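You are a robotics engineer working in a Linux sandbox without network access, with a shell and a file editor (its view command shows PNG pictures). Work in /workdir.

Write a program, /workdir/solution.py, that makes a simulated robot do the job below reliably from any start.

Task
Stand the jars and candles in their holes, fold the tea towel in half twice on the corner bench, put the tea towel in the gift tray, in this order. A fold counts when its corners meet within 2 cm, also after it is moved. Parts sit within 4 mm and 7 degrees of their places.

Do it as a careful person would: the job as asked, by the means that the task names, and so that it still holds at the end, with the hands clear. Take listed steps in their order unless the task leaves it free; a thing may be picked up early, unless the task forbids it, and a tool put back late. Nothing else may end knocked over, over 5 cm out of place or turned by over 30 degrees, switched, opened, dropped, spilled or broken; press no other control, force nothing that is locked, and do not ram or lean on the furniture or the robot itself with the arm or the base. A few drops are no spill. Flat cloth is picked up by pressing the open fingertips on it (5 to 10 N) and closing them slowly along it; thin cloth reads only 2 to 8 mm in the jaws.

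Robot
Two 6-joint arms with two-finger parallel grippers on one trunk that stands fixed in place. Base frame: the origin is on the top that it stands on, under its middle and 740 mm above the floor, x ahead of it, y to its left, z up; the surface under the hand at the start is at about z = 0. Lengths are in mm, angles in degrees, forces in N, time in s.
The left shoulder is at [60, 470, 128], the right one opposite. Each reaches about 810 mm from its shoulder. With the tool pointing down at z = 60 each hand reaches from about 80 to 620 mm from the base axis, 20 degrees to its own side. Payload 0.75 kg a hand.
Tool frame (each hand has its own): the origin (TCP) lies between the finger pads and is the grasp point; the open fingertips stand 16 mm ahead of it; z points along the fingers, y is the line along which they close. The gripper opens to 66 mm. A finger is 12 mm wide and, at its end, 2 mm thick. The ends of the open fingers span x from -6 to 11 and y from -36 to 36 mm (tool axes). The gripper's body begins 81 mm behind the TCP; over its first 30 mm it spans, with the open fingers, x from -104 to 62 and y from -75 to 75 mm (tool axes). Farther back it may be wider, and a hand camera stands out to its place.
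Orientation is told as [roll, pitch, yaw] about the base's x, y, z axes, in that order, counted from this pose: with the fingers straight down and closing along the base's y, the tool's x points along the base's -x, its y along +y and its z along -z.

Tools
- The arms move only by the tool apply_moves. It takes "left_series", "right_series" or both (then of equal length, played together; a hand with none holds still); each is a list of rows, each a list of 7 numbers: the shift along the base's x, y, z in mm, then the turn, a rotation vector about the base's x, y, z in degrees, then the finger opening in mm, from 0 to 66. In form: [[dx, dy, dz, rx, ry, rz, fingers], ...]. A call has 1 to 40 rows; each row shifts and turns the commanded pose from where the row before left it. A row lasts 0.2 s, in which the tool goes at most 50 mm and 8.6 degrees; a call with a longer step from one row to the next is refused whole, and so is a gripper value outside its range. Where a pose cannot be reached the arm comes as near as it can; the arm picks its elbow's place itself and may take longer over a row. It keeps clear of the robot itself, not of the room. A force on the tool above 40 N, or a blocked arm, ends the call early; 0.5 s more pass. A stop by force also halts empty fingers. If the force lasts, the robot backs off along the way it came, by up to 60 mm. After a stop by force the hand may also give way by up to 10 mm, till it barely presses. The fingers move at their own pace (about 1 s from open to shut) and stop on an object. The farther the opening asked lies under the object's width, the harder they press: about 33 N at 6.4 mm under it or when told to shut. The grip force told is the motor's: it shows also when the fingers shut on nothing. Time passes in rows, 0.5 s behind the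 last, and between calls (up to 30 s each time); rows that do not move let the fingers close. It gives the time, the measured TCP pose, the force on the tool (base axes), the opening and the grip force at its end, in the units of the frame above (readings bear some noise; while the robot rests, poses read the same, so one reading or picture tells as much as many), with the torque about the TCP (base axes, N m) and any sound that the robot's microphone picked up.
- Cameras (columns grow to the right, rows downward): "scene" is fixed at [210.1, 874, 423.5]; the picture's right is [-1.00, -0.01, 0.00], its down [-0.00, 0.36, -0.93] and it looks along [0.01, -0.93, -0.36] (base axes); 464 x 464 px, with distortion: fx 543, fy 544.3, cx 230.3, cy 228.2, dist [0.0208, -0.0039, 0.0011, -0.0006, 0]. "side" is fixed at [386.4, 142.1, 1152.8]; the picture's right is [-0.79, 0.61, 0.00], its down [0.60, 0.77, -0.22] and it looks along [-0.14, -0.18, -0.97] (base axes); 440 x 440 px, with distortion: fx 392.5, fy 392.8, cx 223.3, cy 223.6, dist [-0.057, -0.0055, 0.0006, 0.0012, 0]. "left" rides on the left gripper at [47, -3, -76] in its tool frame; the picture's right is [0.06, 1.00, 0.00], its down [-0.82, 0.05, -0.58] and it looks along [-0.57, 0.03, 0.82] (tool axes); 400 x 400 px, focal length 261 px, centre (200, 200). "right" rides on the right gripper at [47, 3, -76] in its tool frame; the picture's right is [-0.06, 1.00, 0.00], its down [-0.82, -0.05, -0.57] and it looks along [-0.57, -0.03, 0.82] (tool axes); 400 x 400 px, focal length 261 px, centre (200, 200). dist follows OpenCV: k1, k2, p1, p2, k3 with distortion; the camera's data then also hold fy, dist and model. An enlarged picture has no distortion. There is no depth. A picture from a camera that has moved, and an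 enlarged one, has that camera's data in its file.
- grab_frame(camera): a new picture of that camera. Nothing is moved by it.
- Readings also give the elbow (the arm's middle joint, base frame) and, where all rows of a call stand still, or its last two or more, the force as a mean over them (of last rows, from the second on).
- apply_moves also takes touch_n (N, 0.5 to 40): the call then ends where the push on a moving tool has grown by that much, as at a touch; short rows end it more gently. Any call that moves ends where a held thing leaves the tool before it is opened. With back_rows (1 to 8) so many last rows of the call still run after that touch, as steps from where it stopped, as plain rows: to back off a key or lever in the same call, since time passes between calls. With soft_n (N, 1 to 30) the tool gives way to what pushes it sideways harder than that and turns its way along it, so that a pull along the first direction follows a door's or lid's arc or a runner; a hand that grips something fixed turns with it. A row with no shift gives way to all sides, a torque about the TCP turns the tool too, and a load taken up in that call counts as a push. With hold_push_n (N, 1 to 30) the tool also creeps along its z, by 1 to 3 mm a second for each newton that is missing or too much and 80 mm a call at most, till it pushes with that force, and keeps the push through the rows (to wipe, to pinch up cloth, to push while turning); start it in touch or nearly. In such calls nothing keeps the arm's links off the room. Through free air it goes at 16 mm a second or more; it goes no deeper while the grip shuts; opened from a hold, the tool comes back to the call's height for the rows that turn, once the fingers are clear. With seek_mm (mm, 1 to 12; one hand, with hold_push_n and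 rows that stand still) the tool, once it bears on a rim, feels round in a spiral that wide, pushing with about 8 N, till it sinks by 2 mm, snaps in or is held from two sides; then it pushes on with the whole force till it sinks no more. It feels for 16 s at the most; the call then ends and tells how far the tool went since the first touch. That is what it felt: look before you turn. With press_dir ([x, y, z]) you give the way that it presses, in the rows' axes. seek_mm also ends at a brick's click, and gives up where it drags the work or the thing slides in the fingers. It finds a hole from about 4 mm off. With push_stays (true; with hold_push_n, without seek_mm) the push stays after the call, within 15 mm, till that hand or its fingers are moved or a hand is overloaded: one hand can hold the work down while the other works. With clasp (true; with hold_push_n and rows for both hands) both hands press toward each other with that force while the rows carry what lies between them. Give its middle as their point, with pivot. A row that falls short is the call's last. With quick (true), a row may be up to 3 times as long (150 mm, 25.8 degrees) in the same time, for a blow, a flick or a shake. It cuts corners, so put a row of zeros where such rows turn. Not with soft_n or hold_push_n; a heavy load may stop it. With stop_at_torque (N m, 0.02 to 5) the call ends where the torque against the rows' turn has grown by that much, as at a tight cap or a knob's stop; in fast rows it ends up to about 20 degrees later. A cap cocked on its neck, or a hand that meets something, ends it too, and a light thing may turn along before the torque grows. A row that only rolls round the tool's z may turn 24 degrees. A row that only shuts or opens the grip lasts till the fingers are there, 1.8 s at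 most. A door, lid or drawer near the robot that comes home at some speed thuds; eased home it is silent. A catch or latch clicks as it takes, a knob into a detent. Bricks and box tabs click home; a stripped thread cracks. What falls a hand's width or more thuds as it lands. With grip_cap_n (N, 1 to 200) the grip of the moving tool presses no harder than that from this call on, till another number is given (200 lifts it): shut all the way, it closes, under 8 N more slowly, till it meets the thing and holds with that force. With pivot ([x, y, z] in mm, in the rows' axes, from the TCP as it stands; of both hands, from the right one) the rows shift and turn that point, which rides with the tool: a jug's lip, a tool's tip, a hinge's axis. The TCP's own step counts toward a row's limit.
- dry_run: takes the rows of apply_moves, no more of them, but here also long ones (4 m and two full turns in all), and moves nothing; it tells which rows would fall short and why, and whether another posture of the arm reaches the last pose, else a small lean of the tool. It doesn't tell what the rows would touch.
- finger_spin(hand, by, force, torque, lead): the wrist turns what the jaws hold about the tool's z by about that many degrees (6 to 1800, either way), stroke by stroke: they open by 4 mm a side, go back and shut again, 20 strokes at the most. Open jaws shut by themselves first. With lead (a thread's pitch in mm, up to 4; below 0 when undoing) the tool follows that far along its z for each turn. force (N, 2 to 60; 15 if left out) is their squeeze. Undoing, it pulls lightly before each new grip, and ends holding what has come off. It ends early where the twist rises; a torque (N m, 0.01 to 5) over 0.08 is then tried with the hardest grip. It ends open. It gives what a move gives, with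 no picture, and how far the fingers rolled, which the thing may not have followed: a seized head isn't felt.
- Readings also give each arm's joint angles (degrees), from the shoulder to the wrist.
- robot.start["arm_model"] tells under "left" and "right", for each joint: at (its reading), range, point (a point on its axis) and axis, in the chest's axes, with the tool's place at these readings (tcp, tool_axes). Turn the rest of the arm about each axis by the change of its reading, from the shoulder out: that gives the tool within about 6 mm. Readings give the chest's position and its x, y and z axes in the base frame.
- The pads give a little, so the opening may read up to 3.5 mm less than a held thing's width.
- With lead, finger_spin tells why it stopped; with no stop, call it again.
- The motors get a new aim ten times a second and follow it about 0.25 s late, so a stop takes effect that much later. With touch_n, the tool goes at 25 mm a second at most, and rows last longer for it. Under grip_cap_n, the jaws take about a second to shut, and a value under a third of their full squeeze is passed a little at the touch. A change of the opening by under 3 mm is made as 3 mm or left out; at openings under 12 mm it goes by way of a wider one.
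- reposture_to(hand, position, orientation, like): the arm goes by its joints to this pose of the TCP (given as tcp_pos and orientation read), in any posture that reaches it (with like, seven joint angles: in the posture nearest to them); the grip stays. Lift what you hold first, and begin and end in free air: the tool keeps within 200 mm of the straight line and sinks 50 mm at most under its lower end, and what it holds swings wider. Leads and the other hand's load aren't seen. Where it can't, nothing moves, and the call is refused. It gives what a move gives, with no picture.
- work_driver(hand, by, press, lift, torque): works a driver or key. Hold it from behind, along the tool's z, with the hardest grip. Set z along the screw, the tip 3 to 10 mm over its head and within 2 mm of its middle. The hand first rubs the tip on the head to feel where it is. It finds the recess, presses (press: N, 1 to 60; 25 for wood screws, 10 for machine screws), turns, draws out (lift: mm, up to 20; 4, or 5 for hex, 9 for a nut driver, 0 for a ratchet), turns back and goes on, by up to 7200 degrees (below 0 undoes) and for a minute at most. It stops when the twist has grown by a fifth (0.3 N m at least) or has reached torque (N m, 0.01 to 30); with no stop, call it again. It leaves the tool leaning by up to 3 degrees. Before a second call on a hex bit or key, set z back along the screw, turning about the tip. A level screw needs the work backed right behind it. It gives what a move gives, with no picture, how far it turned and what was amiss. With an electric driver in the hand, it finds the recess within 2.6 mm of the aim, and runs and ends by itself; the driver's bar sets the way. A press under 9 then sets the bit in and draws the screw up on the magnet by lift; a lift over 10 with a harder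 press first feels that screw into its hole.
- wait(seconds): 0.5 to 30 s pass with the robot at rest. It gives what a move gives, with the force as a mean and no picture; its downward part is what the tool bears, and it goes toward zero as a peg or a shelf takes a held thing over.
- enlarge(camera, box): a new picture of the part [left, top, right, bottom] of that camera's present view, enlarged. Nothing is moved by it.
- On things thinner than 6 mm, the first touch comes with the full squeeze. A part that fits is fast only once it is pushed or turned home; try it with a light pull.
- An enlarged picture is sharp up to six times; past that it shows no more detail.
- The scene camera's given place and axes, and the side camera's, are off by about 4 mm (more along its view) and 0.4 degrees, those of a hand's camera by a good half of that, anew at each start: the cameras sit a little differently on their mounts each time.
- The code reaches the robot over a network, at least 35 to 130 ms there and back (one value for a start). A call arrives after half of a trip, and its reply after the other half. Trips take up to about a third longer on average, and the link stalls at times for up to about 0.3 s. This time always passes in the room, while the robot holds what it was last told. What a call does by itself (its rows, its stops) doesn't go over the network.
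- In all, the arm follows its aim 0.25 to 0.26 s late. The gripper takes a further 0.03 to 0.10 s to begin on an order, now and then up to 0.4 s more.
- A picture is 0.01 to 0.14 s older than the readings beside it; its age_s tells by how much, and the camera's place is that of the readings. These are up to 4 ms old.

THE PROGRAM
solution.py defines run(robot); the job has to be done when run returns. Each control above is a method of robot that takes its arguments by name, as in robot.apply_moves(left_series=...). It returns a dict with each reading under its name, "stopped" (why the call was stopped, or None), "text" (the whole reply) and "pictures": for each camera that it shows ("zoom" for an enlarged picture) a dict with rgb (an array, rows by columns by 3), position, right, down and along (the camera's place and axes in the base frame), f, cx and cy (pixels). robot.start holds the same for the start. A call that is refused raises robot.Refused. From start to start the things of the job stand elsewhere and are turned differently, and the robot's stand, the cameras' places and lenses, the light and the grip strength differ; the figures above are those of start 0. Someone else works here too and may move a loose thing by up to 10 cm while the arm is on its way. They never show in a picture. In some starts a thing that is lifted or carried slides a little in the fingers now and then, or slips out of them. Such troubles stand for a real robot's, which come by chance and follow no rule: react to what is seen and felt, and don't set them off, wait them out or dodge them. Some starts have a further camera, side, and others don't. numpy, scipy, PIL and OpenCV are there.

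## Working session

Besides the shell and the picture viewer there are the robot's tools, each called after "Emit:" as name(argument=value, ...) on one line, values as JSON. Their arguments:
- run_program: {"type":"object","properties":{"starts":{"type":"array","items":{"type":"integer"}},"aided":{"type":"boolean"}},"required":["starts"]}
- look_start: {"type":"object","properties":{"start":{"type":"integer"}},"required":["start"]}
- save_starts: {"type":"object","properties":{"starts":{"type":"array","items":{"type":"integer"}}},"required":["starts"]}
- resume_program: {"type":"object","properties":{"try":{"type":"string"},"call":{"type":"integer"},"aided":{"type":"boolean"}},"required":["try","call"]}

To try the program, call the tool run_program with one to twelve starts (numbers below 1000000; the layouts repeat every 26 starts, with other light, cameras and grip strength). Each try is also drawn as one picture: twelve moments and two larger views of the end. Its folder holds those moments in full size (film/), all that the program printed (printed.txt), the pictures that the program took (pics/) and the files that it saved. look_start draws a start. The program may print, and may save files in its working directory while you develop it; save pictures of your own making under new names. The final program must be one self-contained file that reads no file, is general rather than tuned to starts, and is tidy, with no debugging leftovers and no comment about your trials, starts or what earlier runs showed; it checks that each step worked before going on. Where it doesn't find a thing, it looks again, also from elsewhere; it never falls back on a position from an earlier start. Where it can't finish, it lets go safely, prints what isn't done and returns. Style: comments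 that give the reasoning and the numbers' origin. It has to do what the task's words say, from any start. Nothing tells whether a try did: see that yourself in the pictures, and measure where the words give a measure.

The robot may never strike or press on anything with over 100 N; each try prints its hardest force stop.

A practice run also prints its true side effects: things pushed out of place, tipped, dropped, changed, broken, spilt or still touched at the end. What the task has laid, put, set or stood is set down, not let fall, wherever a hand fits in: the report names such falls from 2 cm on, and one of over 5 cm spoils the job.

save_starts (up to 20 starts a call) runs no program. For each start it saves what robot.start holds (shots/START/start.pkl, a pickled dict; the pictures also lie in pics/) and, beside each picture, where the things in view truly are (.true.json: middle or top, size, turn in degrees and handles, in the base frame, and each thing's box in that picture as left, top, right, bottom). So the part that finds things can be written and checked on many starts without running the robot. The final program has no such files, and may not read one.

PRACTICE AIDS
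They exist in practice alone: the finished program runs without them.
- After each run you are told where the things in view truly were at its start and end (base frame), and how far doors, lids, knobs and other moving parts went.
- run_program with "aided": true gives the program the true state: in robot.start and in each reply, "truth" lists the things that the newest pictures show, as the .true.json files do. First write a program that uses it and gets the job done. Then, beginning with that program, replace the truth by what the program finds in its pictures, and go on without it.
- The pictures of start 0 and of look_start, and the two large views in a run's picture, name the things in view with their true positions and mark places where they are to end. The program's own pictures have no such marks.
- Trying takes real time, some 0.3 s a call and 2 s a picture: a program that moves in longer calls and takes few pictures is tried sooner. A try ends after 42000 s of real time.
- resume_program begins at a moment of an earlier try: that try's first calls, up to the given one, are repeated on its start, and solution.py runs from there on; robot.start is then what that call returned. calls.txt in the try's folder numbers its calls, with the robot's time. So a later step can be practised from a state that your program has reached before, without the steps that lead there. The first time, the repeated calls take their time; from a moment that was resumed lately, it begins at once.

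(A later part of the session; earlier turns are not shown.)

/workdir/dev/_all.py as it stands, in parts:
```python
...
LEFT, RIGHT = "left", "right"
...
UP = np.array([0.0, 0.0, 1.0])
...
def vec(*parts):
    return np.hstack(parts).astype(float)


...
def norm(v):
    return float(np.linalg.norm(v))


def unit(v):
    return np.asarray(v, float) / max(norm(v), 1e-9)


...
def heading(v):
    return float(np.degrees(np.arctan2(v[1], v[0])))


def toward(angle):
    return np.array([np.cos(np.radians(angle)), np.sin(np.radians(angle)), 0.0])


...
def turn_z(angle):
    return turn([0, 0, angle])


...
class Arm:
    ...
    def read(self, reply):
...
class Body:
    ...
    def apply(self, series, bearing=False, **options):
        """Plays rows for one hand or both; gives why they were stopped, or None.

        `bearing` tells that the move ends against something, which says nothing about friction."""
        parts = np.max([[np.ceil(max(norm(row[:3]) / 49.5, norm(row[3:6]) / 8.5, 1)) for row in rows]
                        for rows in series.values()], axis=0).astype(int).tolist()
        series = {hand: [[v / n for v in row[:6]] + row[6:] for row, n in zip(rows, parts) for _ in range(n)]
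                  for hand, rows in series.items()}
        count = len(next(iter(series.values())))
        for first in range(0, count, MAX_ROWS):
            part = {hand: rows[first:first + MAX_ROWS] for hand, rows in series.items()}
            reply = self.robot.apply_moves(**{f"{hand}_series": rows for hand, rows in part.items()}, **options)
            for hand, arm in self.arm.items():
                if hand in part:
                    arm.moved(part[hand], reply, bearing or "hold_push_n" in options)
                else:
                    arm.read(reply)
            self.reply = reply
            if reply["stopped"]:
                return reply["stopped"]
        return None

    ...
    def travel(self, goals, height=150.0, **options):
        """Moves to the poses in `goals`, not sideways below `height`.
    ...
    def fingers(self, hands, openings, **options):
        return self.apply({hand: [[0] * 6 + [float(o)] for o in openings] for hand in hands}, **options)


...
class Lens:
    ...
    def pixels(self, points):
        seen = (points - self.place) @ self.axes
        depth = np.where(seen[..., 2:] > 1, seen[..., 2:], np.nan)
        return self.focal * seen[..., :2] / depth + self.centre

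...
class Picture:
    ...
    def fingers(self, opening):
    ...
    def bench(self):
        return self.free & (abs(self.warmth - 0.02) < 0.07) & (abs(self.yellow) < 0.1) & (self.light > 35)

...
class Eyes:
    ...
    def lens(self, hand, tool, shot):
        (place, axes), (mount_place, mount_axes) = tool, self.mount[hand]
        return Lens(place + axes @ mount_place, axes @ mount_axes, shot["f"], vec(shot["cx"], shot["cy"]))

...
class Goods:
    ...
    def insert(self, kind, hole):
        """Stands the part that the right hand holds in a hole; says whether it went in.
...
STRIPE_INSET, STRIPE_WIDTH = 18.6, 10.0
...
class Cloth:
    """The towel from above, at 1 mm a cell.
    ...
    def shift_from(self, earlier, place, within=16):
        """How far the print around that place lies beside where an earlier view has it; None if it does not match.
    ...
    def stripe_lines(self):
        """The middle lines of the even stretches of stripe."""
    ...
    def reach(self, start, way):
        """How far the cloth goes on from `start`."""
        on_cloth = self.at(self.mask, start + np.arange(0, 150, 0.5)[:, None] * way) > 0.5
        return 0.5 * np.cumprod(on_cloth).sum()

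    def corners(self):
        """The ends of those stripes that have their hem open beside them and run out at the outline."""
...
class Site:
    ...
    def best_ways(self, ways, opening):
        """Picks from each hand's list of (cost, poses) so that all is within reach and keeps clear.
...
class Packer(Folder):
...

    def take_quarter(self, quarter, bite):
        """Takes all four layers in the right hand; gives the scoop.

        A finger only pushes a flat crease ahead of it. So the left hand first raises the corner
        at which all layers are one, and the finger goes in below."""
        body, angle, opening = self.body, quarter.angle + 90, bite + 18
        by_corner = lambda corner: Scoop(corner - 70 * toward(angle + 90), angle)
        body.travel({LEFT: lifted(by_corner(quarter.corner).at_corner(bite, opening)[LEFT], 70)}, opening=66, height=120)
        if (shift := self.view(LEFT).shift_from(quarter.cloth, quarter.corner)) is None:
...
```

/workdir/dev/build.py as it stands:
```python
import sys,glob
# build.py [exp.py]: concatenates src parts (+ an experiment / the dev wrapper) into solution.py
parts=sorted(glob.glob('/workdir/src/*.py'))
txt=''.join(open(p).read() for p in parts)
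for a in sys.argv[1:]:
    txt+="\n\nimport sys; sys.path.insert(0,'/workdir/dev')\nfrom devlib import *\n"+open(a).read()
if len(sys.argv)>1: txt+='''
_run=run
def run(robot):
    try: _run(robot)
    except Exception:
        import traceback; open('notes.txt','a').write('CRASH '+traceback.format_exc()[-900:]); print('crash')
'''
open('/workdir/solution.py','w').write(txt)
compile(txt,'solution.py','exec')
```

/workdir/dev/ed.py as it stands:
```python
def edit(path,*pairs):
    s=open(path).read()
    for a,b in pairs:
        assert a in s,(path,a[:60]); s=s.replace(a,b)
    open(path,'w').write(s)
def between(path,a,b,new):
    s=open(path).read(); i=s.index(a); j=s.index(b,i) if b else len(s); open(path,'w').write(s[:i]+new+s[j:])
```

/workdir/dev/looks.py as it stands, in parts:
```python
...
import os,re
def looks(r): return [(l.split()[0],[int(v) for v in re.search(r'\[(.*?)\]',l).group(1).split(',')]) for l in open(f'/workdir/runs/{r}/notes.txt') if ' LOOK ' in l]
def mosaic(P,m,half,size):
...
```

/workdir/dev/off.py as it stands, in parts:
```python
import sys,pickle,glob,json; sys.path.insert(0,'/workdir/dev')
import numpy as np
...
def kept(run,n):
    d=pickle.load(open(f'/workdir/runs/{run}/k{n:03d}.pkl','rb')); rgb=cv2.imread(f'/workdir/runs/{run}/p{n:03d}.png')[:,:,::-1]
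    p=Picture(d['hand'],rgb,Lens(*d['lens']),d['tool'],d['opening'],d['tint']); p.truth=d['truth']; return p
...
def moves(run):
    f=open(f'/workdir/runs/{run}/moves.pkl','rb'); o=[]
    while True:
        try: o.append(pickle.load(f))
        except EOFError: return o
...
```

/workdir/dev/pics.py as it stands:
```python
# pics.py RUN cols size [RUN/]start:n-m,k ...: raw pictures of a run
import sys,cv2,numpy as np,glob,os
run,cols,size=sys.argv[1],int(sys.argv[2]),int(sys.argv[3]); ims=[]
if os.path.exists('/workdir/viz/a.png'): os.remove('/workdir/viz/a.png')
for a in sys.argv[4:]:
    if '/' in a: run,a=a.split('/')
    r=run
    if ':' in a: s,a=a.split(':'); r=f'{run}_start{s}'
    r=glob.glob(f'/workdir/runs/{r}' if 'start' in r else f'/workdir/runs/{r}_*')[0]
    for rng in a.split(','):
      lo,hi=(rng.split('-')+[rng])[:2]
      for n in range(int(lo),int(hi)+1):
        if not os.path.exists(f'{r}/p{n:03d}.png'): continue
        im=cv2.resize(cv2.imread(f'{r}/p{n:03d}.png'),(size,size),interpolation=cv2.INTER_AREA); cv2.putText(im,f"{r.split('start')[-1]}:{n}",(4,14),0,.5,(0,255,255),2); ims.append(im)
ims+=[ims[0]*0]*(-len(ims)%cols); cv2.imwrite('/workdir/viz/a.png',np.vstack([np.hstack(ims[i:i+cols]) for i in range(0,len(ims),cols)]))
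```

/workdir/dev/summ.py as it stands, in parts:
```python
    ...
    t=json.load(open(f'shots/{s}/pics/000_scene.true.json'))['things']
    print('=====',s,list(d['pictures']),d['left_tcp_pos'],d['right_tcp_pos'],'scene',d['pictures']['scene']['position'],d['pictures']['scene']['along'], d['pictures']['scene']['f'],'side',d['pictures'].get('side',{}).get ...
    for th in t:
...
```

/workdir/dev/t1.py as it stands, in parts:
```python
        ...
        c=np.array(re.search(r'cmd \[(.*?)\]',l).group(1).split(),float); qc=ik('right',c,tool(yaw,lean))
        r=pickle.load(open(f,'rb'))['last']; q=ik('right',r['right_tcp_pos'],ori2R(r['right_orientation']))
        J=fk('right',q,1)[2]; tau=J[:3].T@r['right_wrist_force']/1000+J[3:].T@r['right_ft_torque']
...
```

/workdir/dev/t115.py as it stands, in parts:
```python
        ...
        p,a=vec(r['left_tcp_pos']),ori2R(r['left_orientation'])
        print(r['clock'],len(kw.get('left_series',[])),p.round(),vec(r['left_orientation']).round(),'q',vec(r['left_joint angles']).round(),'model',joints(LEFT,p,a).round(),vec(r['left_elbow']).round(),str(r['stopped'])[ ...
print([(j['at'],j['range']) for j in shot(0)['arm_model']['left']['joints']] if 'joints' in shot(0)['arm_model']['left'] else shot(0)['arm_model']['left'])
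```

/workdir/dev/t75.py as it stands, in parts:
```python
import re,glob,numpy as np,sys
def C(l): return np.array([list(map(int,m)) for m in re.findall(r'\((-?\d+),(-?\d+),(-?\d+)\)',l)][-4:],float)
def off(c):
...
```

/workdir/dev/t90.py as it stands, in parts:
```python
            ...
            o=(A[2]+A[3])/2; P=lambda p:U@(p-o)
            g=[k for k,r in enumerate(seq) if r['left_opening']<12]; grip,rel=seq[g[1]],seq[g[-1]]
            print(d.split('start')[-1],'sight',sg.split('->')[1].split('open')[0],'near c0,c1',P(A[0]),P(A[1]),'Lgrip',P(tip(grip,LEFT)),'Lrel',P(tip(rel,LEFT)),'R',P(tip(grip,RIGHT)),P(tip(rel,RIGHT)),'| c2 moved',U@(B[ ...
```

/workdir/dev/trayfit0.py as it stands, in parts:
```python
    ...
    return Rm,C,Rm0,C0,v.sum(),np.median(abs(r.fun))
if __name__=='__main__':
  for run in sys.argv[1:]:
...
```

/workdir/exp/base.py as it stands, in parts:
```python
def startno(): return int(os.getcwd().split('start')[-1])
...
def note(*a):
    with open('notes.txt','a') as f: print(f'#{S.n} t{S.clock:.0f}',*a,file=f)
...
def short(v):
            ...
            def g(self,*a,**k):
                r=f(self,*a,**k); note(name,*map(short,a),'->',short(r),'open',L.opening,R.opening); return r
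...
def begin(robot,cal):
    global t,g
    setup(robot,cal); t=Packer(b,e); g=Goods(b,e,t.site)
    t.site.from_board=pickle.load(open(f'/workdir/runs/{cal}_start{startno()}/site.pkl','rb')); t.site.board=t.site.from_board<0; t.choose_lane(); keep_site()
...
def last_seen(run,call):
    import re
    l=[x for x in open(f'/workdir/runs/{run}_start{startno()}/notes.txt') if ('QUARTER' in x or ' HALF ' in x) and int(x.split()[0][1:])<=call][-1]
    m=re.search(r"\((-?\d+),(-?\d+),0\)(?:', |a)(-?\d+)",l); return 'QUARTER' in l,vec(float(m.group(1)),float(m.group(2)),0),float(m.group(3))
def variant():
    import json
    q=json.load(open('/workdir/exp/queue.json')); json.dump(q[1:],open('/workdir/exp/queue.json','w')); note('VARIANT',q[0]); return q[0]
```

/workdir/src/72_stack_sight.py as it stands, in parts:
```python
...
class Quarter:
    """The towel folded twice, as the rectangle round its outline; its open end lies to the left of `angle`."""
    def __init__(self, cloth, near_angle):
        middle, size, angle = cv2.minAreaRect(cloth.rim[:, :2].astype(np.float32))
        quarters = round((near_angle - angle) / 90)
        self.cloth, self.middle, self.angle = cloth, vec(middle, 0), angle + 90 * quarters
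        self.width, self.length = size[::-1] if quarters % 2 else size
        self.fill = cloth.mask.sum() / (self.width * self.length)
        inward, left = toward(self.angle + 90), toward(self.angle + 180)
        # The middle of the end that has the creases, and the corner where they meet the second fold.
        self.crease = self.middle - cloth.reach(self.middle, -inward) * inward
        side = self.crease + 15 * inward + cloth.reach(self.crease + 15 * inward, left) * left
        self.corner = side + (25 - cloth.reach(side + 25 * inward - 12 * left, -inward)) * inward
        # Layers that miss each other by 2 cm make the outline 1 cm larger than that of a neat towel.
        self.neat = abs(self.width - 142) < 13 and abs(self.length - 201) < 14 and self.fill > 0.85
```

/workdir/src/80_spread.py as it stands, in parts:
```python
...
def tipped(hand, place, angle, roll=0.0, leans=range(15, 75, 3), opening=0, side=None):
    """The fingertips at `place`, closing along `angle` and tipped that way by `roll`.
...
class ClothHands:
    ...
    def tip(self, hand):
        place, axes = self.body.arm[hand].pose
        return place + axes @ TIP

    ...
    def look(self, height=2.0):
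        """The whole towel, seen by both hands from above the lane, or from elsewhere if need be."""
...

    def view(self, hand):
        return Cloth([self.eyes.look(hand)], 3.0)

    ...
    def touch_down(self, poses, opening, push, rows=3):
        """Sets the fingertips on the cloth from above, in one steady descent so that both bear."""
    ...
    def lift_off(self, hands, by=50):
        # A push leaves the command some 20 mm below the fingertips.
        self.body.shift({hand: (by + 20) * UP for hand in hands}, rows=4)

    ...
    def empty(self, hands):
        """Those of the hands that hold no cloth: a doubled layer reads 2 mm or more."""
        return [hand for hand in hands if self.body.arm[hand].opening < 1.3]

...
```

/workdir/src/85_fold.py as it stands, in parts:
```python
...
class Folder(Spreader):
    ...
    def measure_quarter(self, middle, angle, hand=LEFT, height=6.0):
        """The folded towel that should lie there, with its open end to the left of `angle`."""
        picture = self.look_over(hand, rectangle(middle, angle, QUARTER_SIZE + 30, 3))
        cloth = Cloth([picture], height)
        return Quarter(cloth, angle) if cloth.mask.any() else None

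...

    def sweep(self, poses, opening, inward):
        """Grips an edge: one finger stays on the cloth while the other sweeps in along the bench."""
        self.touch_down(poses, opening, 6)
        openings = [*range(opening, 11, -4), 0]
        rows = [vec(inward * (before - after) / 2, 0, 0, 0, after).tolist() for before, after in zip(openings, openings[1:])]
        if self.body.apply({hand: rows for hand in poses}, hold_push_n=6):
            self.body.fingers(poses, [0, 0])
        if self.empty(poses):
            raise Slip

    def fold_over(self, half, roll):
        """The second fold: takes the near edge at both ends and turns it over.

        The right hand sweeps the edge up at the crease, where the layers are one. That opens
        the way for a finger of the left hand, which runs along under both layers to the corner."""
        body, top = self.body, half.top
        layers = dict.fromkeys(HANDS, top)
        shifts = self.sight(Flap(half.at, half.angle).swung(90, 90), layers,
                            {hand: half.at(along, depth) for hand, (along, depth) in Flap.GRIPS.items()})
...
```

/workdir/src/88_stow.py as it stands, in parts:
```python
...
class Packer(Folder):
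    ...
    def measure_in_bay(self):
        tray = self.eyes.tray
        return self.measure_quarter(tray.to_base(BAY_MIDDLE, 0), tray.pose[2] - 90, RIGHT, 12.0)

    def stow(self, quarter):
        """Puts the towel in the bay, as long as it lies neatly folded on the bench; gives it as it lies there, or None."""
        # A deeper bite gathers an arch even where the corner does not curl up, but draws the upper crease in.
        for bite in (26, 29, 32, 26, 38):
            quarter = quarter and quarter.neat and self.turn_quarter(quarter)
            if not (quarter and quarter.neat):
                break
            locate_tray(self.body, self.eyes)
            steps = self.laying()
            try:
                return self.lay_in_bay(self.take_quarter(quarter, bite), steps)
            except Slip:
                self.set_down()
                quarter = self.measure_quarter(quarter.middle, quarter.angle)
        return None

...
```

View /workdir/viz/a.png

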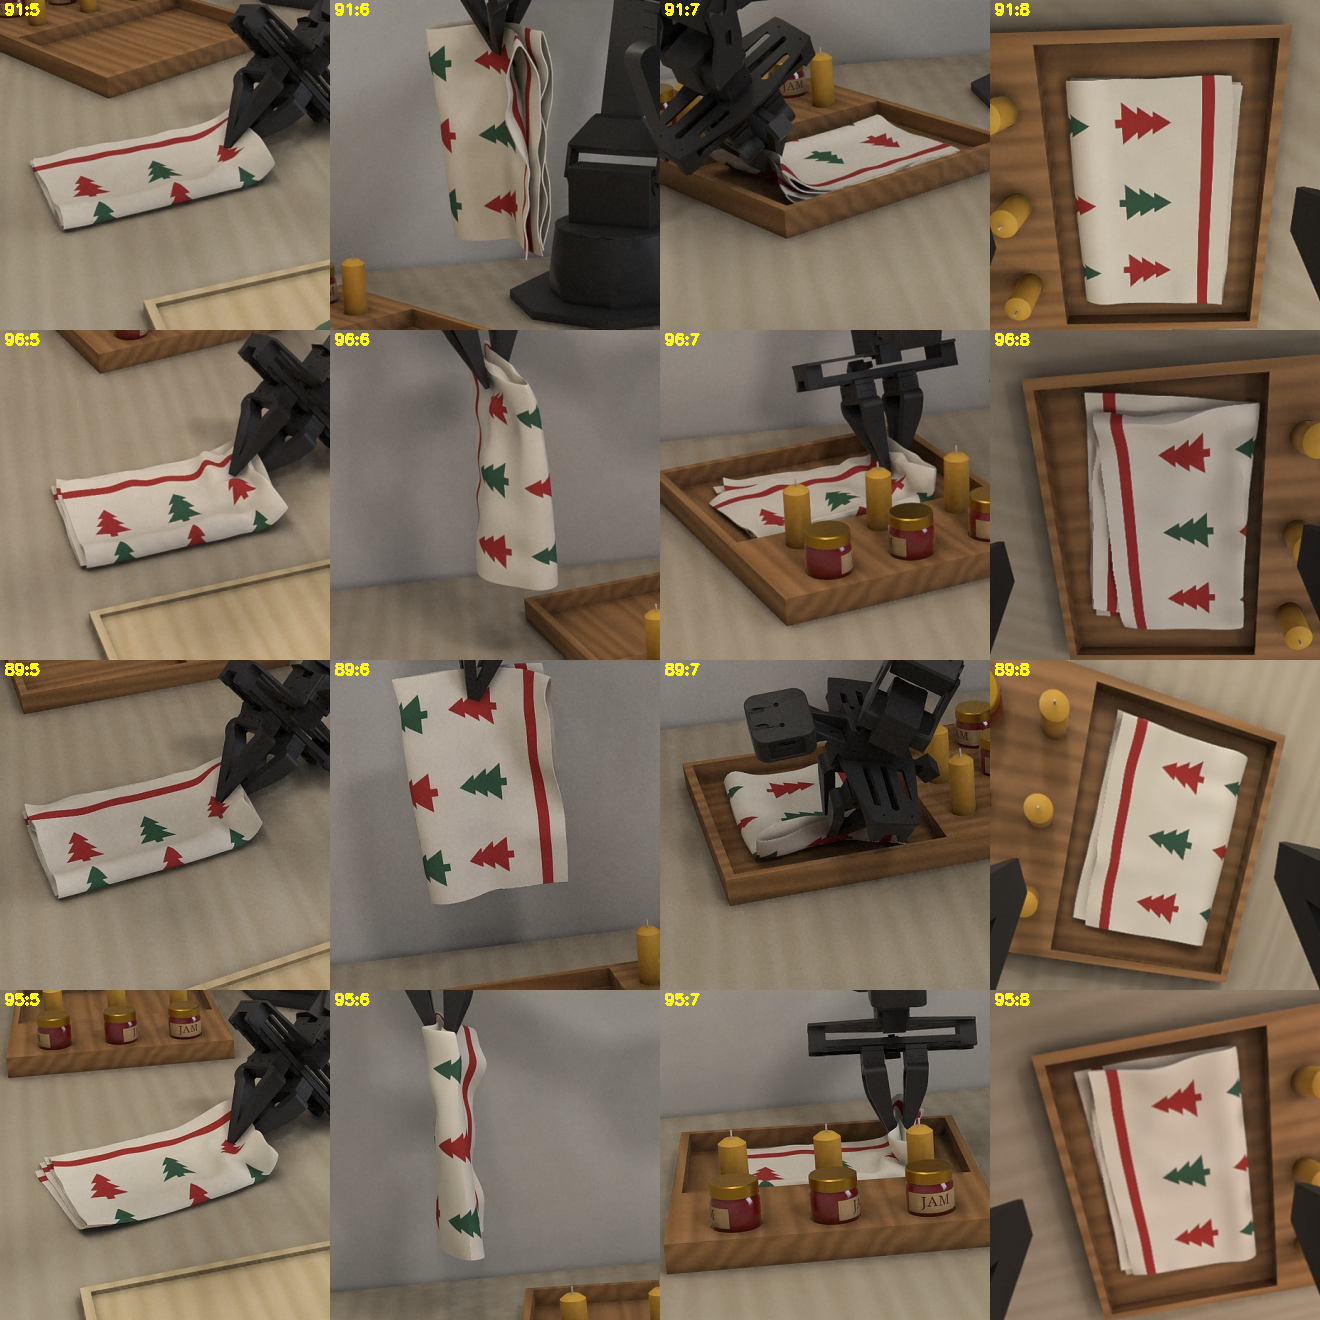

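```bash
cd /workdir; cat > dev/t116.py <<'EOF'
import sys,re,os; sys.path.insert(0,'/workdir/dev')
from off import *
def C(l):
    m=re.findall(r"\((-?\d+),(-?\d+),(-?\d+)\)",l[:l.rfind(' gaps')]); return np.array(m[-4:],float)
def tile(r,x,z,k=0.75):
    m=re.search(r"QUARTER \[(\d+)\] \('\((-?\d+),(-?\d+),0\)', (-?\d+), (\d+), (\d+)",x); n,*v=[float(t) for t in m.groups()]
    if 'gaps' in x and (C(x)[0,:2]-v[:2])@toward(v[2])[:2]<0: v[2]+=180
    p=kept(r,int(n)); g=np.mgrid[-115:115:k,-85:85:k]; P=vec(v[:2],z)+g[0][...,None]*toward(v[2]-90)+g[1][...,None]*toward(v[2]); px=p.lens.pixels(P)
    im=cv2.remap(np.ascontiguousarray(p.rgb[:,:,::-1]).astype(np.uint8),px[...,0].astype(np.float32),px[...,1].astype(np.float32),cv2.INTER_LINEAR)
    hi=np.percentile(im,97); im=np.clip((im/hi)**2*240,0,255).astype(np.uint8)
    cv2.putText(im,r.replace('_start','/')+(' %d'%max(norm(a-b) for a in C(x) for b in C(x)) if 'gaps' in x else ''),(60,150),0,0.5,(255,0,0),1); return im
if __name__=='__main__':
    cols=[]
    for a in sys.argv[1:]:
        r=a.replace('/','_start'); L=open(f'/workdir/runs/{r}/notes.txt').read().split('\n')
        i=[i for i,l in enumerate(L) if ' take_quarter ' in l][-1]
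        cols.append(np.vstack([tile(r,[x for x in L[:i] if 'QUARTER' in x][-1],6),tile(r,[x for x in L[i:] if 'QUARTER' in x][0],12)]))
    cols+=[cols[0]*0]*(-len(cols)%6)
    cv2.imwrite('/workdir/viz/a.png',np.vstack([np.hstack(cols[i:i+6]) for i in range(0,len(cols),6)]))
EOF
python3 dev/t116.py 154/89 154/91 154/95 154/96 146/73 154/90 159/89 157/91 160/95 154/92 148/83 148/85
```

```text
(no output)
```

View /workdir/viz/a.png

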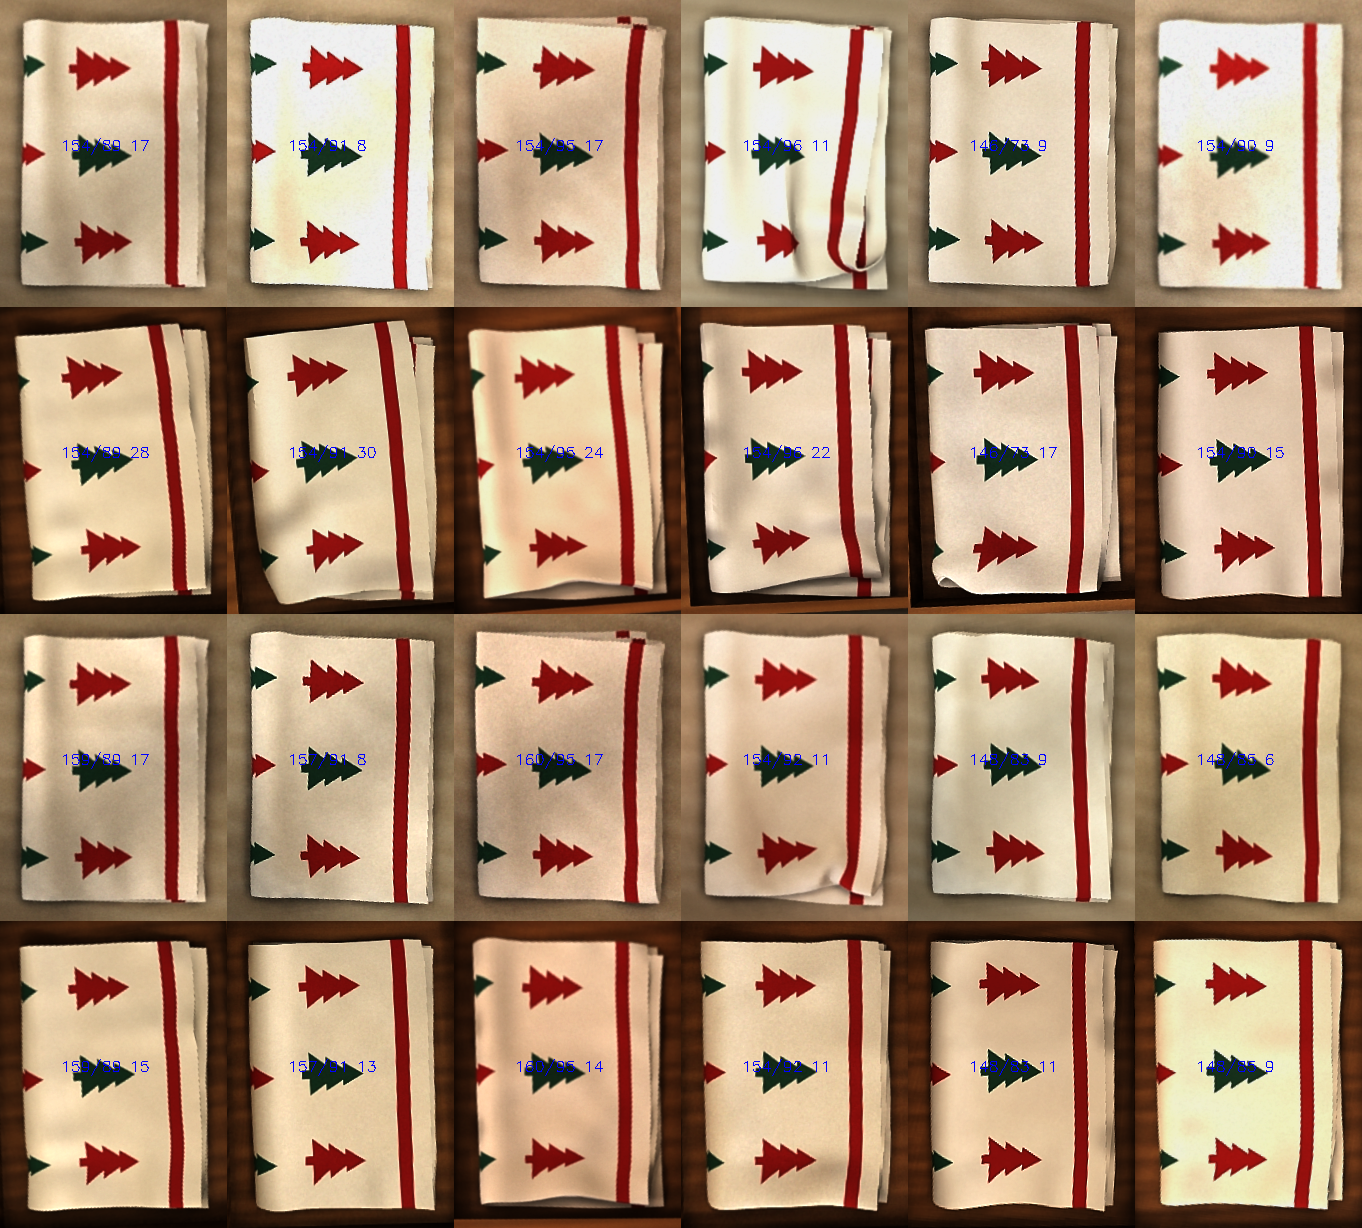

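```bash
cd /workdir && cat > dev/t117.py <<'EOF'
import sys; sys.path.insert(0,'/workdir/dev')
from off import *
import re
def seq(run):
    t=float(re.findall(r"t(\d+) take_quarter",open(f'/workdir/runs/{run}/notes.txt').read())[-1])
    M=[(kw,r) for n,kw,r in moves(run) if n=='apply_moves']
    i=min(range(len(M)),key=lambda i:abs(M[i][1]['clock']-t)); return M[i-21:i+6]
for a,b in (('154_start91','157_start91'),('154_start89','159_start89'),('154_start95','160_start95')):
    print(a)
    for run in (a,b):
        s=seq(run); out=[]
        for k,(kw,r) in enumerate(s):
            if 'left_series' in kw and r['left_opening']<15 and k<12: out.append('L%s o%.1f'%(vec(r['left_tcp_pos']).round().astype(int),r['left_opening']))
            if k in(10,11,12,18,22,23,24): out.append('R%s%s o%.1f t%.1f'%(vec(r['right_tcp_pos']).round().astype(int),vec(r['right_orientation']).round().astype(int) if k>17 else '',r['right_opening'],r['clock']-s[21][1]['clock']))
        print('  ',re.sub(r'\s+',' ',' '.join(out)))
EOF
python3 dev/t117.py
```

```text
154_start91
   L[325 97 22] o3.1 L[331 96 56] o2.5 R[334 44 45] o66.0 t-14.9 L[329 98 44] o2.5 R[337 43 49] o66.0 t-13.9 R[334 41 45] o53.0 t-12.6 R[317 43 27][-56 -10 115] o3.4 t-6.2 R[353 40 286][-22 -17 104] o3.1 t3.7 R[ 214 -363 286][-16 -21 -55] o3.1 t9.4 R[ 419 -254 38][-33 -18 -49] o3.4 t14.3
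   L[321 101 22] o6.8 L[328 99 59] o2.2 R[336 44 44] o66.0 t-14.3 L[326 100 46] o2.2 R[337 43 49] o66.0 t-13.4 R[335 41 45] o53.0 t-12.6 R[316 42 24][-56 -10 115] o4.0 t-6.3 R[355 41 286][-22 -17 105] o3.4 t4.0 R[ 212 -362 288][-16 -20 -54] o3.7 t9.6 R[ 418 -253 36][-33 -18 -49] o4.0 t14.7
154_start89
   L[325 99 21] o7.6 L[337 100 58] o1.8 R[340 40 42] o66.0 t-15.6 L[337 99 47] o1.8 R[340 38 44] o66.0 t-14.6 R[337 40 43] o52.9 t-13.2 R[321 39 23][-55 -9 112] o3.2 t-6.1 R[354 40 283][-23 -16 104] o3.0 t3.8 R[ 395 -508 288][ -3 -19 7] o3.0 t9.6 R[ 388 -263 36][-34 -16 17] o3.2 t14.9
   L[326 100 20] o7.8 L[338 99 59] o1.6 R[338 39 39] o66.0 t-15.0 L[338 100 48] o1.6 R[339 39 43] o66.0 t-13.7 R[336 39 42] o52.9 t-12.9 R[319 38 19][-54 -8 112] o3.7 t-6.3 R[356 41 285][-23 -17 104] o3.5 t4.0 R[ 395 -508 286][ -3 -19 7] o3.5 t9.9 R[ 387 -261 36][-33 -16 17] o3.7 t15.2
154_start95
   L[322 68 18] o7.4 L[326 66 54] o2.5 R[336 12 47] o65.7 t-15.9 L[328 64 44] o2.5 R[336 11 47] o65.7 t-14.8 R[334 12 48] o52.7 t-13.5 R[316 12 25][-55 -10 116] o4.0 t-6.2 R[352 11 286][-22 -17 104] o3.4 t3.9 R[ 519 -487 280][ 0 -18 83] o3.7 t9.3 R[ 282 -454 38][ 0 -19 86] o3.7 t14.5
   L[321 66 17] o6.8 L[326 64 53] o2.2 R[336 10 42] o65.7 t-15.7 L[328 65 40] o2.2 R[336 11 48] o65.7 t-14.7 R[332 12 49] o52.7 t-13.9 R[317 9 24][-56 -11 115] o4.3 t-6.3 R[352 9 284][-22 -16 105] o3.4 t4.1 R[ 520 -489 283][ 0 -18 83] o3.4 t9.5 R[ 281 -455 37][ 0 -19 86] o4.3 t14.9
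```

```bash
cd /workdir && python3 - <<'EOF'
import sys; sys.path.insert(0,'dev')
from ed import *
edit('src/72_stack_sight.py',
("""        self.neat = abs(self.width - 142) < 13 and abs(self.length - 201) < 14 and self.fill > 0.85
""","""        self.neat = abs(self.width - 142) < 13 and abs(self.length - 201) < 14 and self.fill > 0.85

    def uncovered(self):
        \"\"\"Near the open corner: the top layer's edge, the way out from it, and how far the lower layers stand out there.\"\"\"
        line = max(self.cloth.stripe_lines(), key=len, default=None)
        if line is None:
            return self.middle, toward(self.angle), 0.0
        along = unit(line[-1] - line[0])
        along *= np.sign(np.cross(line[0] - self.middle, along)[2])
        out, run = np.cross(along, UP), (line - self.middle) @ along
        spots = [line[abs(run - at).argmin()] + (at - run[abs(run - at).argmin()]) * along for at in (62, 68, 74)]
        return spots[1] + STRIPE_INSET * out, out, np.median([self.cloth.reach(spot, out) for spot in spots]) - STRIPE_INSET
"""))
edit('src/80_spread.py',("""    def view(self, hand):
        return Cloth([self.eyes.look(hand)], 3.0)""","""    def view(self, hand, height=3.0):
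        return Cloth([self.eyes.look(hand)], height)"""))
edit('src/88_stow.py',("""    def stow(self, quarter):
""","""    def draw_top_over(self, quarter, roll, wide=36, narrow=10, push=6):
        \"\"\"Pins the uncovered lower layers with one fingertip, while the other draws the top layer toward it.\"\"\"
        body, (edge, out, gap) = self.body, quarter.uncovered()
        # The top layer turns about the middle of its crease, so this part of it moves 15 degrees toward that end.
        way = turn_z(-15) @ out
        middle = edge + (gap - 4) * out - (wide / 2 + 1) * way + 9 * UP
        ways = [(abs(lean), [tipped(RIGHT, middle, heading(-way), roll, [lean], side=side)])
                for lean in range(-10, 31, 10) for side in (1, -1)]
        place, axes = self.site.best_ways({RIGHT: ways}, narrow)[0][RIGHT][0]
        body.travel({RIGHT: (place + 70 * UP, axes)}, opening=66, height=140)
        if (shift := self.view(RIGHT, 12.0).shift_from(quarter.cloth, edge)) is not None:
            self.touch_down({RIGHT: (place + shift, axes)}, wide, push)
            self.close_toward([RIGHT], [*range(wide, narrow, -4), narrow], way, push)
            self.lift_off([RIGHT])

    def stow(self, quarter):
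"""))
between('src/85_fold.py','    def sweep(self','    def fold_over','''    def close_toward(self, hands, openings, way, push):
        """Narrows the jaws step by step, so that the finger on that side stays where it is; gives why it stopped, or None."""
        rows = [vec(way * (before - after) / 2, 0, 0, 0, after).tolist() for before, after in zip(openings, openings[1:])]
        return self.body.apply({hand: rows for hand in hands}, hold_push_n=push)

    def sweep(self, poses, opening, inward):
        """Grips an edge: one finger stays on the cloth while the other sweeps in along the bench."""
        self.touch_down(poses, opening, 6)
        if self.close_toward(poses, [*range(opening, 11, -4), 0], inward, 6):
            self.body.fingers(poses, [0, 0])
        if self.empty(poses):
            raise Slip

''')
EOF
cat > dev/t118.py <<'EOF'
import sys,re,os; sys.path.insert(0,'/workdir/dev')
from t116 import *
for d in sorted(sum([glob.glob(f'/workdir/runs/{r}_start*') for r in sys.argv[1:]],[])):
    r=d.split('/')[-1]; L=open(d+'/notes.txt').read().split('\n')
    i=[i for i,l in enumerate(L) if ' take_quarter ' in l]
    if not i: continue
    x=[x for x in L[i[-1]:] if 'QUARTER' in x][0]
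    m=re.search(r"QUARTER \[(\d+)\] \('\((-?\d+),(-?\d+),0\)', (-?\d+)",x)
    q=Quarter(Cloth([kept(r,int(m.group(1)))],12.0),float(m.group(4))); edge,out,gap=q.uncovered(); c=C(x)
    print(r,'gap %.0f'%gap,'true %.0f'%((c@out).max()-c[3]@out),'max %d'%max(norm(a-b) for a in c for b in c),'edge-c3',(np.array([out,np.cross(UP,out)])@(edge-c[3])).round())
EOF
python3 dev/t118.py 146 148 150 154 157 158 159 160
cat > exp/e15.py <<'EOF'
RUN='154'; CALL={89:473,91:453,95:448,96:553}
def rel(out):
    C=S.corners(); M=np.array([out,np.cross(UP,out),UP]); return 'c0%s '%short(M@C[0])+' '.join(short(M@(c-C[0])) for c in C[1:])
def run(robot):
    begin(robot,RUN); t.has_hung=True; V=variant()
    _,m,a=last_seen(RUN,CALL[startno()])
    q=t.stow(t.measure_quarter(m,a)); out=q.uncovered()[1]
    _ct=t.close_toward
    def ct(*a): S.grab_frame(camera='right'); r=_ct(*a); S.grab_frame(camera='right'); note('stroke',S.np,R.opening,short(t.tip(RIGHT))); return r
    t.close_toward=ct
    note('GAP',short(q.uncovered()[2]),rel(out))
    for v in V:
        if q.uncovered()[2]<7: break
        t.draw_top_over(q,*v); q=t.measure_in_bay(); note('GAP',v,short(q.uncovered()[2]),rel(out))
    note('END')
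EOF
python3 dev/build.py exp/base.py exp/e15.py; python3 -c "
import json; json.dump([[[5,36,12],[5,36,12],[3,36,12]],[[5,32,12],[3,32,12]]],open('exp/queue.json','w'))"
```

```text
146_start52 gap 5 true 6 max 9 edge-c3 [ -1. -31.]
146_start61 gap 9 true 11 max 13 edge-c3 [ -3. -30.]
146_start62 gap 8 true 12 max 13 edge-c3 [  3. -29.]
146_start72 gap 10 true 10 max 11 edge-c3 [ -1. -30.]
146_start73 gap 13 true 16 max 17 edge-c3 [  2. -32.]
146_start74 gap 16 true 17 max 91 edge-c3 [ -4. -21.]
146_start77 gap 7 true 8 max 8 edge-c3 [  3. -28.]
148_start79 gap 9 true 10 max 10 edge-c3 [ -3. -30.]
148_start80 gap 12 true 11 max 12 edge-c3 [  2. -31.]
148_start82 gap 20 true 24 max 27 edge-c3 [  4. -28.]
148_start83 gap 8 true 11 max 11 edge-c3 [  3. -26.]
148_start84 gap 10 true 12 max 13 edge-c3 [ -1. -30.]
148_start85 gap 8 true 9 max 9 edge-c3 [  3. -28.]
148_start86 gap 7 true 9 max 17 edge-c3 [  1. -36.]
150_start82 gap 17 true 20 max 24 edge-c3 [  2. -29.]
154_start89 gap 18 true 19 max 28 edge-c3 [  0. -29.]
154_start90 gap 8 true 12 max 15 edge-c3 [  3. -28.]
154_start91 gap 16 true 20 max 30 edge-c3 [  3. -35.]
154_start92 gap 7 true 9 max 11 edge-c3 [ -3. -34.]
154_start94 gap 8 true 11 max 13 edge-c3 [  6. -29.]
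154_start95 gap 18 true 19 max 24 edge-c3 [ -2. -26.]
154_start96 gap 18 true 18 max 22 edge-c3 [ -3. -25.]
157_start91 gap 6 true 9 max 13 edge-c3 [  2. -34.]
158_start96 gap 26 true 30 max 38 edge-c3 [ -1. -29.]
159_start89 gap 11 true 13 max 15 edge-c3 [  1. -29.]
160_start95 gap 10 true 12 max 14 edge-c3 [ -2. -26.]
```

Emit:
resume_program(try="154_start96", call=553, aided=true)

```text
start 96: the program ran to its end; ended at 1130 s after 70 calls; force stops 0; side effects: none; picture: runs/161_start96/film.png
truly, at the start (base frame, mm): gift tray middle [330.0, -461.0, 12.0], turned 14.0 degrees; jam jar middle [322.0, 199.0, 33.0], turned 69.0 degrees; jam jar middle [379.0, 250.0, 33.0], turned -86.0 degrees; jam jar middle [453.0, 255.0, 33.0], turned -86.0 degrees; beeswax candle middle [432.0, 181.0, 41.0], turned 150.0 degrees; beeswax candle middle [302.0, 261.0, 41.0], turned 177.0 degrees; beeswax candle middle [513.0, 250.0, 35.0], turned 13.0 degrees; tea towel middle [423.0, -45.0, 21.0], its own corners [[437.0, 71.0, 2.0], [368.0, -59.0, 1.0], [444.0, -160.0, 1.0], [454.0, 29.0, 1.0]], 24% lying open; corner bench top [350.0, -72.0, 0.0], turned -90.0 degrees; gift tray top [343.0, -516.0, 6.0], turned 14.0 degrees; plywood goods board middle [382.0, 218.0, 5.0], turned -86.0 degrees; green t-shirt middle [428.0, 460.0, 35.0], its own corners (two of the hem, then the upper outer ends) [[331.0, 439.0, 2.0], [421.0, 425.0, 1.0], [500.0, 389.0, 1.0], [394.0, 558.0, 1.0]], the middle of its top edge [526.0, 499.0, 8.0], 22% lying open
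truly, at the end (base frame, mm): gift tray middle [333.0, -461.0, 12.0], turned 13.0 degrees; jam jar middle [378.0, -326.0, 33.0], turned -84.0 degrees; jam jar middle [305.0, -343.0, 33.0], turned 79.0 degrees; jam jar middle [232.0, -360.0, 33.0], turned -162.0 degrees; beeswax candle middle [319.0, -401.0, 41.0], turned 55.0 degrees; beeswax candle middle [246.0, -418.0, 41.0], turned 86.0 degrees; beeswax candle middle [392.0, -384.0, 41.0], turned -101.0 degrees; tea towel middle [337.0, -518.0, 10.0], its own corners [[425.0, -581.0, 7.0], [429.0, -586.0, 10.0], [420.0, -590.0, 14.0], [431.0, -580.0, 11.0]], 26% lying open; corner bench top [350.0, -72.0, 0.0], turned -90.0 degrees; gift tray top [346.0, -517.0, 6.0], turned 13.0 degrees; green t-shirt middle [428.0, 460.0, 35.0], its own corners (two of the hem, then the upper outer ends) [[331.0, 439.0, 2.0], [421.0, 425.0, 1.0], [500.0, 389.0, 1.0], [394.0, 558.0, 1.0]], the middle of its top edge [526.0, 499.0, 8.0], 22% lying open; plywood goods board middle [381.0, 218.0, 5.0], turned -86.0 degrees
```

```bash
cd /workdir; grep -v QUARTER runs/161_*/notes.txt | cut -c1-200; python3 dev/pics.py 161 4 340 96:5-17
```

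```text
#0 t1018 VARIANT [[5, 36, 12], [5, 36, 12], [3, 36, 12]]
#27 t1060 take_quarter Quarter 26 -> Scoop open 24.1 6.7
#34 t1080 GAP 39.4 c0(645,309,7) (6,3,3) (7,-7,10) (-33,20,0)
#34 t1080 SHORT ['right'] 2 [(3, 2)]
#43 t1095 stroke 7 12.0 (425,-565,10)
#46 t1102 GAP [5, 36, 12] 33.4 c0(641,310,7) (5,4,3) (7,-7,11) (-28,20,0)
#55 t1112 stroke 11 11.1 (422,-562,10)
#58 t1116 GAP [5, 36, 12] 17.4 c0(645,309,7) (6,3,3) (7,-7,9) (-9,13,2)
#66 t1127 STOP stopped in row 6 (right hand): the held thing left the tool; the commanded pose is now the
#67 t1127 stroke 15 10.7 (415,-567,11)
#70 t1130 GAP [3, 36, 12] 8.4 c0(651,308,7) (6,3,3) (8,-7,7) (0,6,4)
#70 t1130 END
```

View /workdir/viz/a.png

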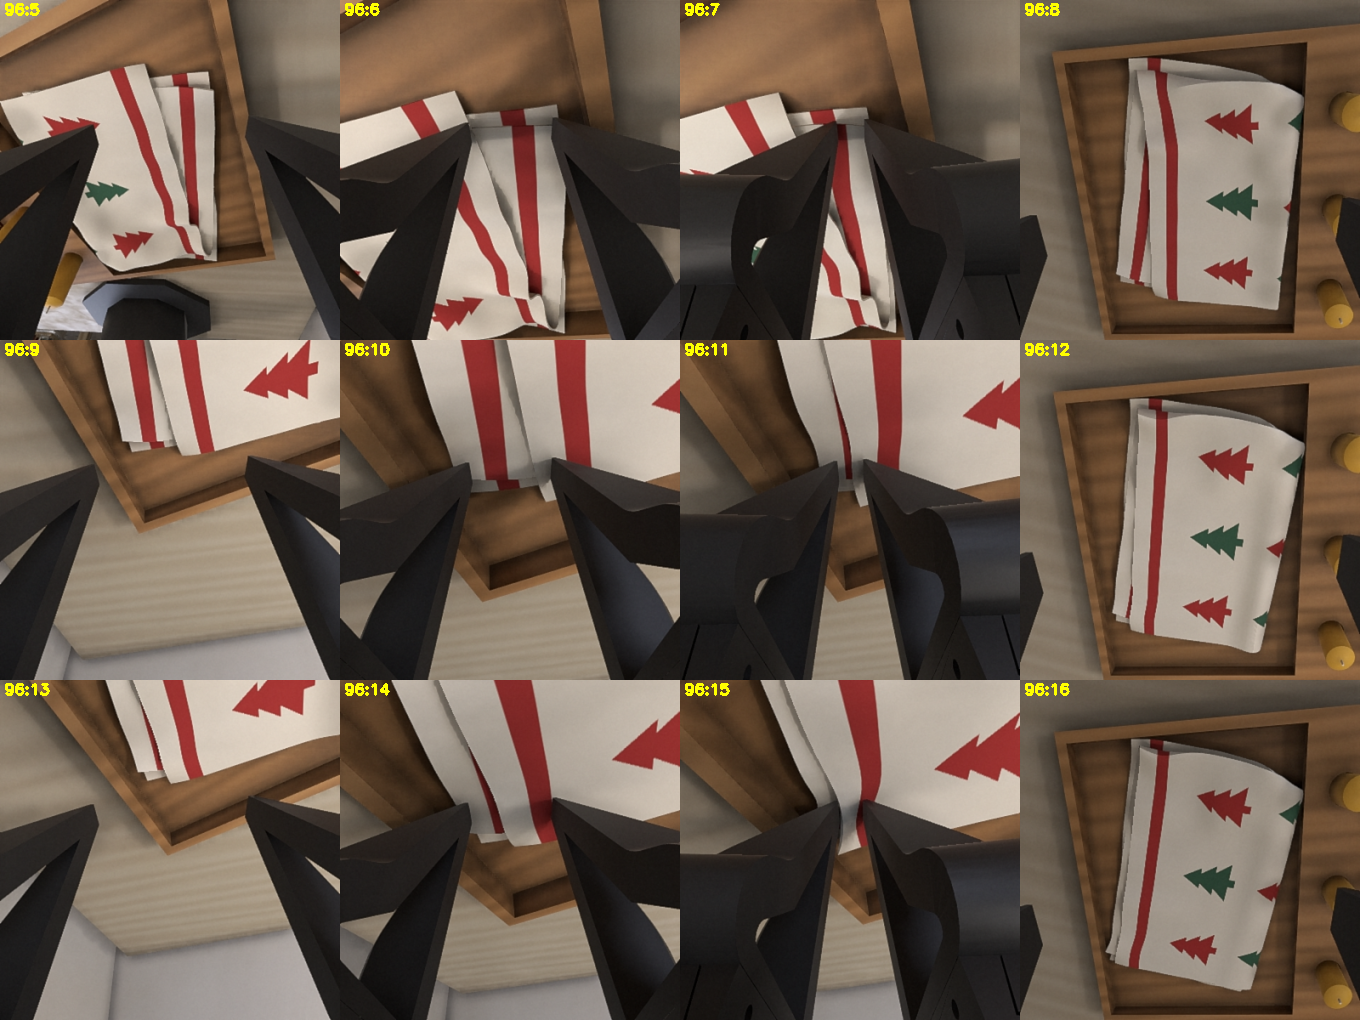

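```bash
cd /workdir; cat > dev/t119.py <<'EOF'
import sys; sys.path.insert(0,'/workdir/dev')
from t116 import *
cols=[]
for d in sorted(sum([glob.glob(f'/workdir/runs/{r}_start*') for r in sys.argv[1:]],[])):
    r=d.split('/')[-1]; L=open(d+'/notes.txt').read().split('\n')
    for i,l in enumerate(L):
        if ' fold_over ' in l and 'QUARTER' in L[i+1]: cols.append(tile(r,L[i+1],6,0.85))
cols+=[cols[0]*0]*(-len(cols)%4)
n=4 if len(cols)<=8 else 6; cols+=[cols[0]*0]*(-len(cols)%n)
cv2.imwrite('/workdir/viz/a.png',np.vstack([np.hstack(cols[i:i+n]) for i in range(0,len(cols),n)]))
EOF
python3 dev/t119.py 154; grep -c draw_top_over src/88_stow.py
```

```text
1
```

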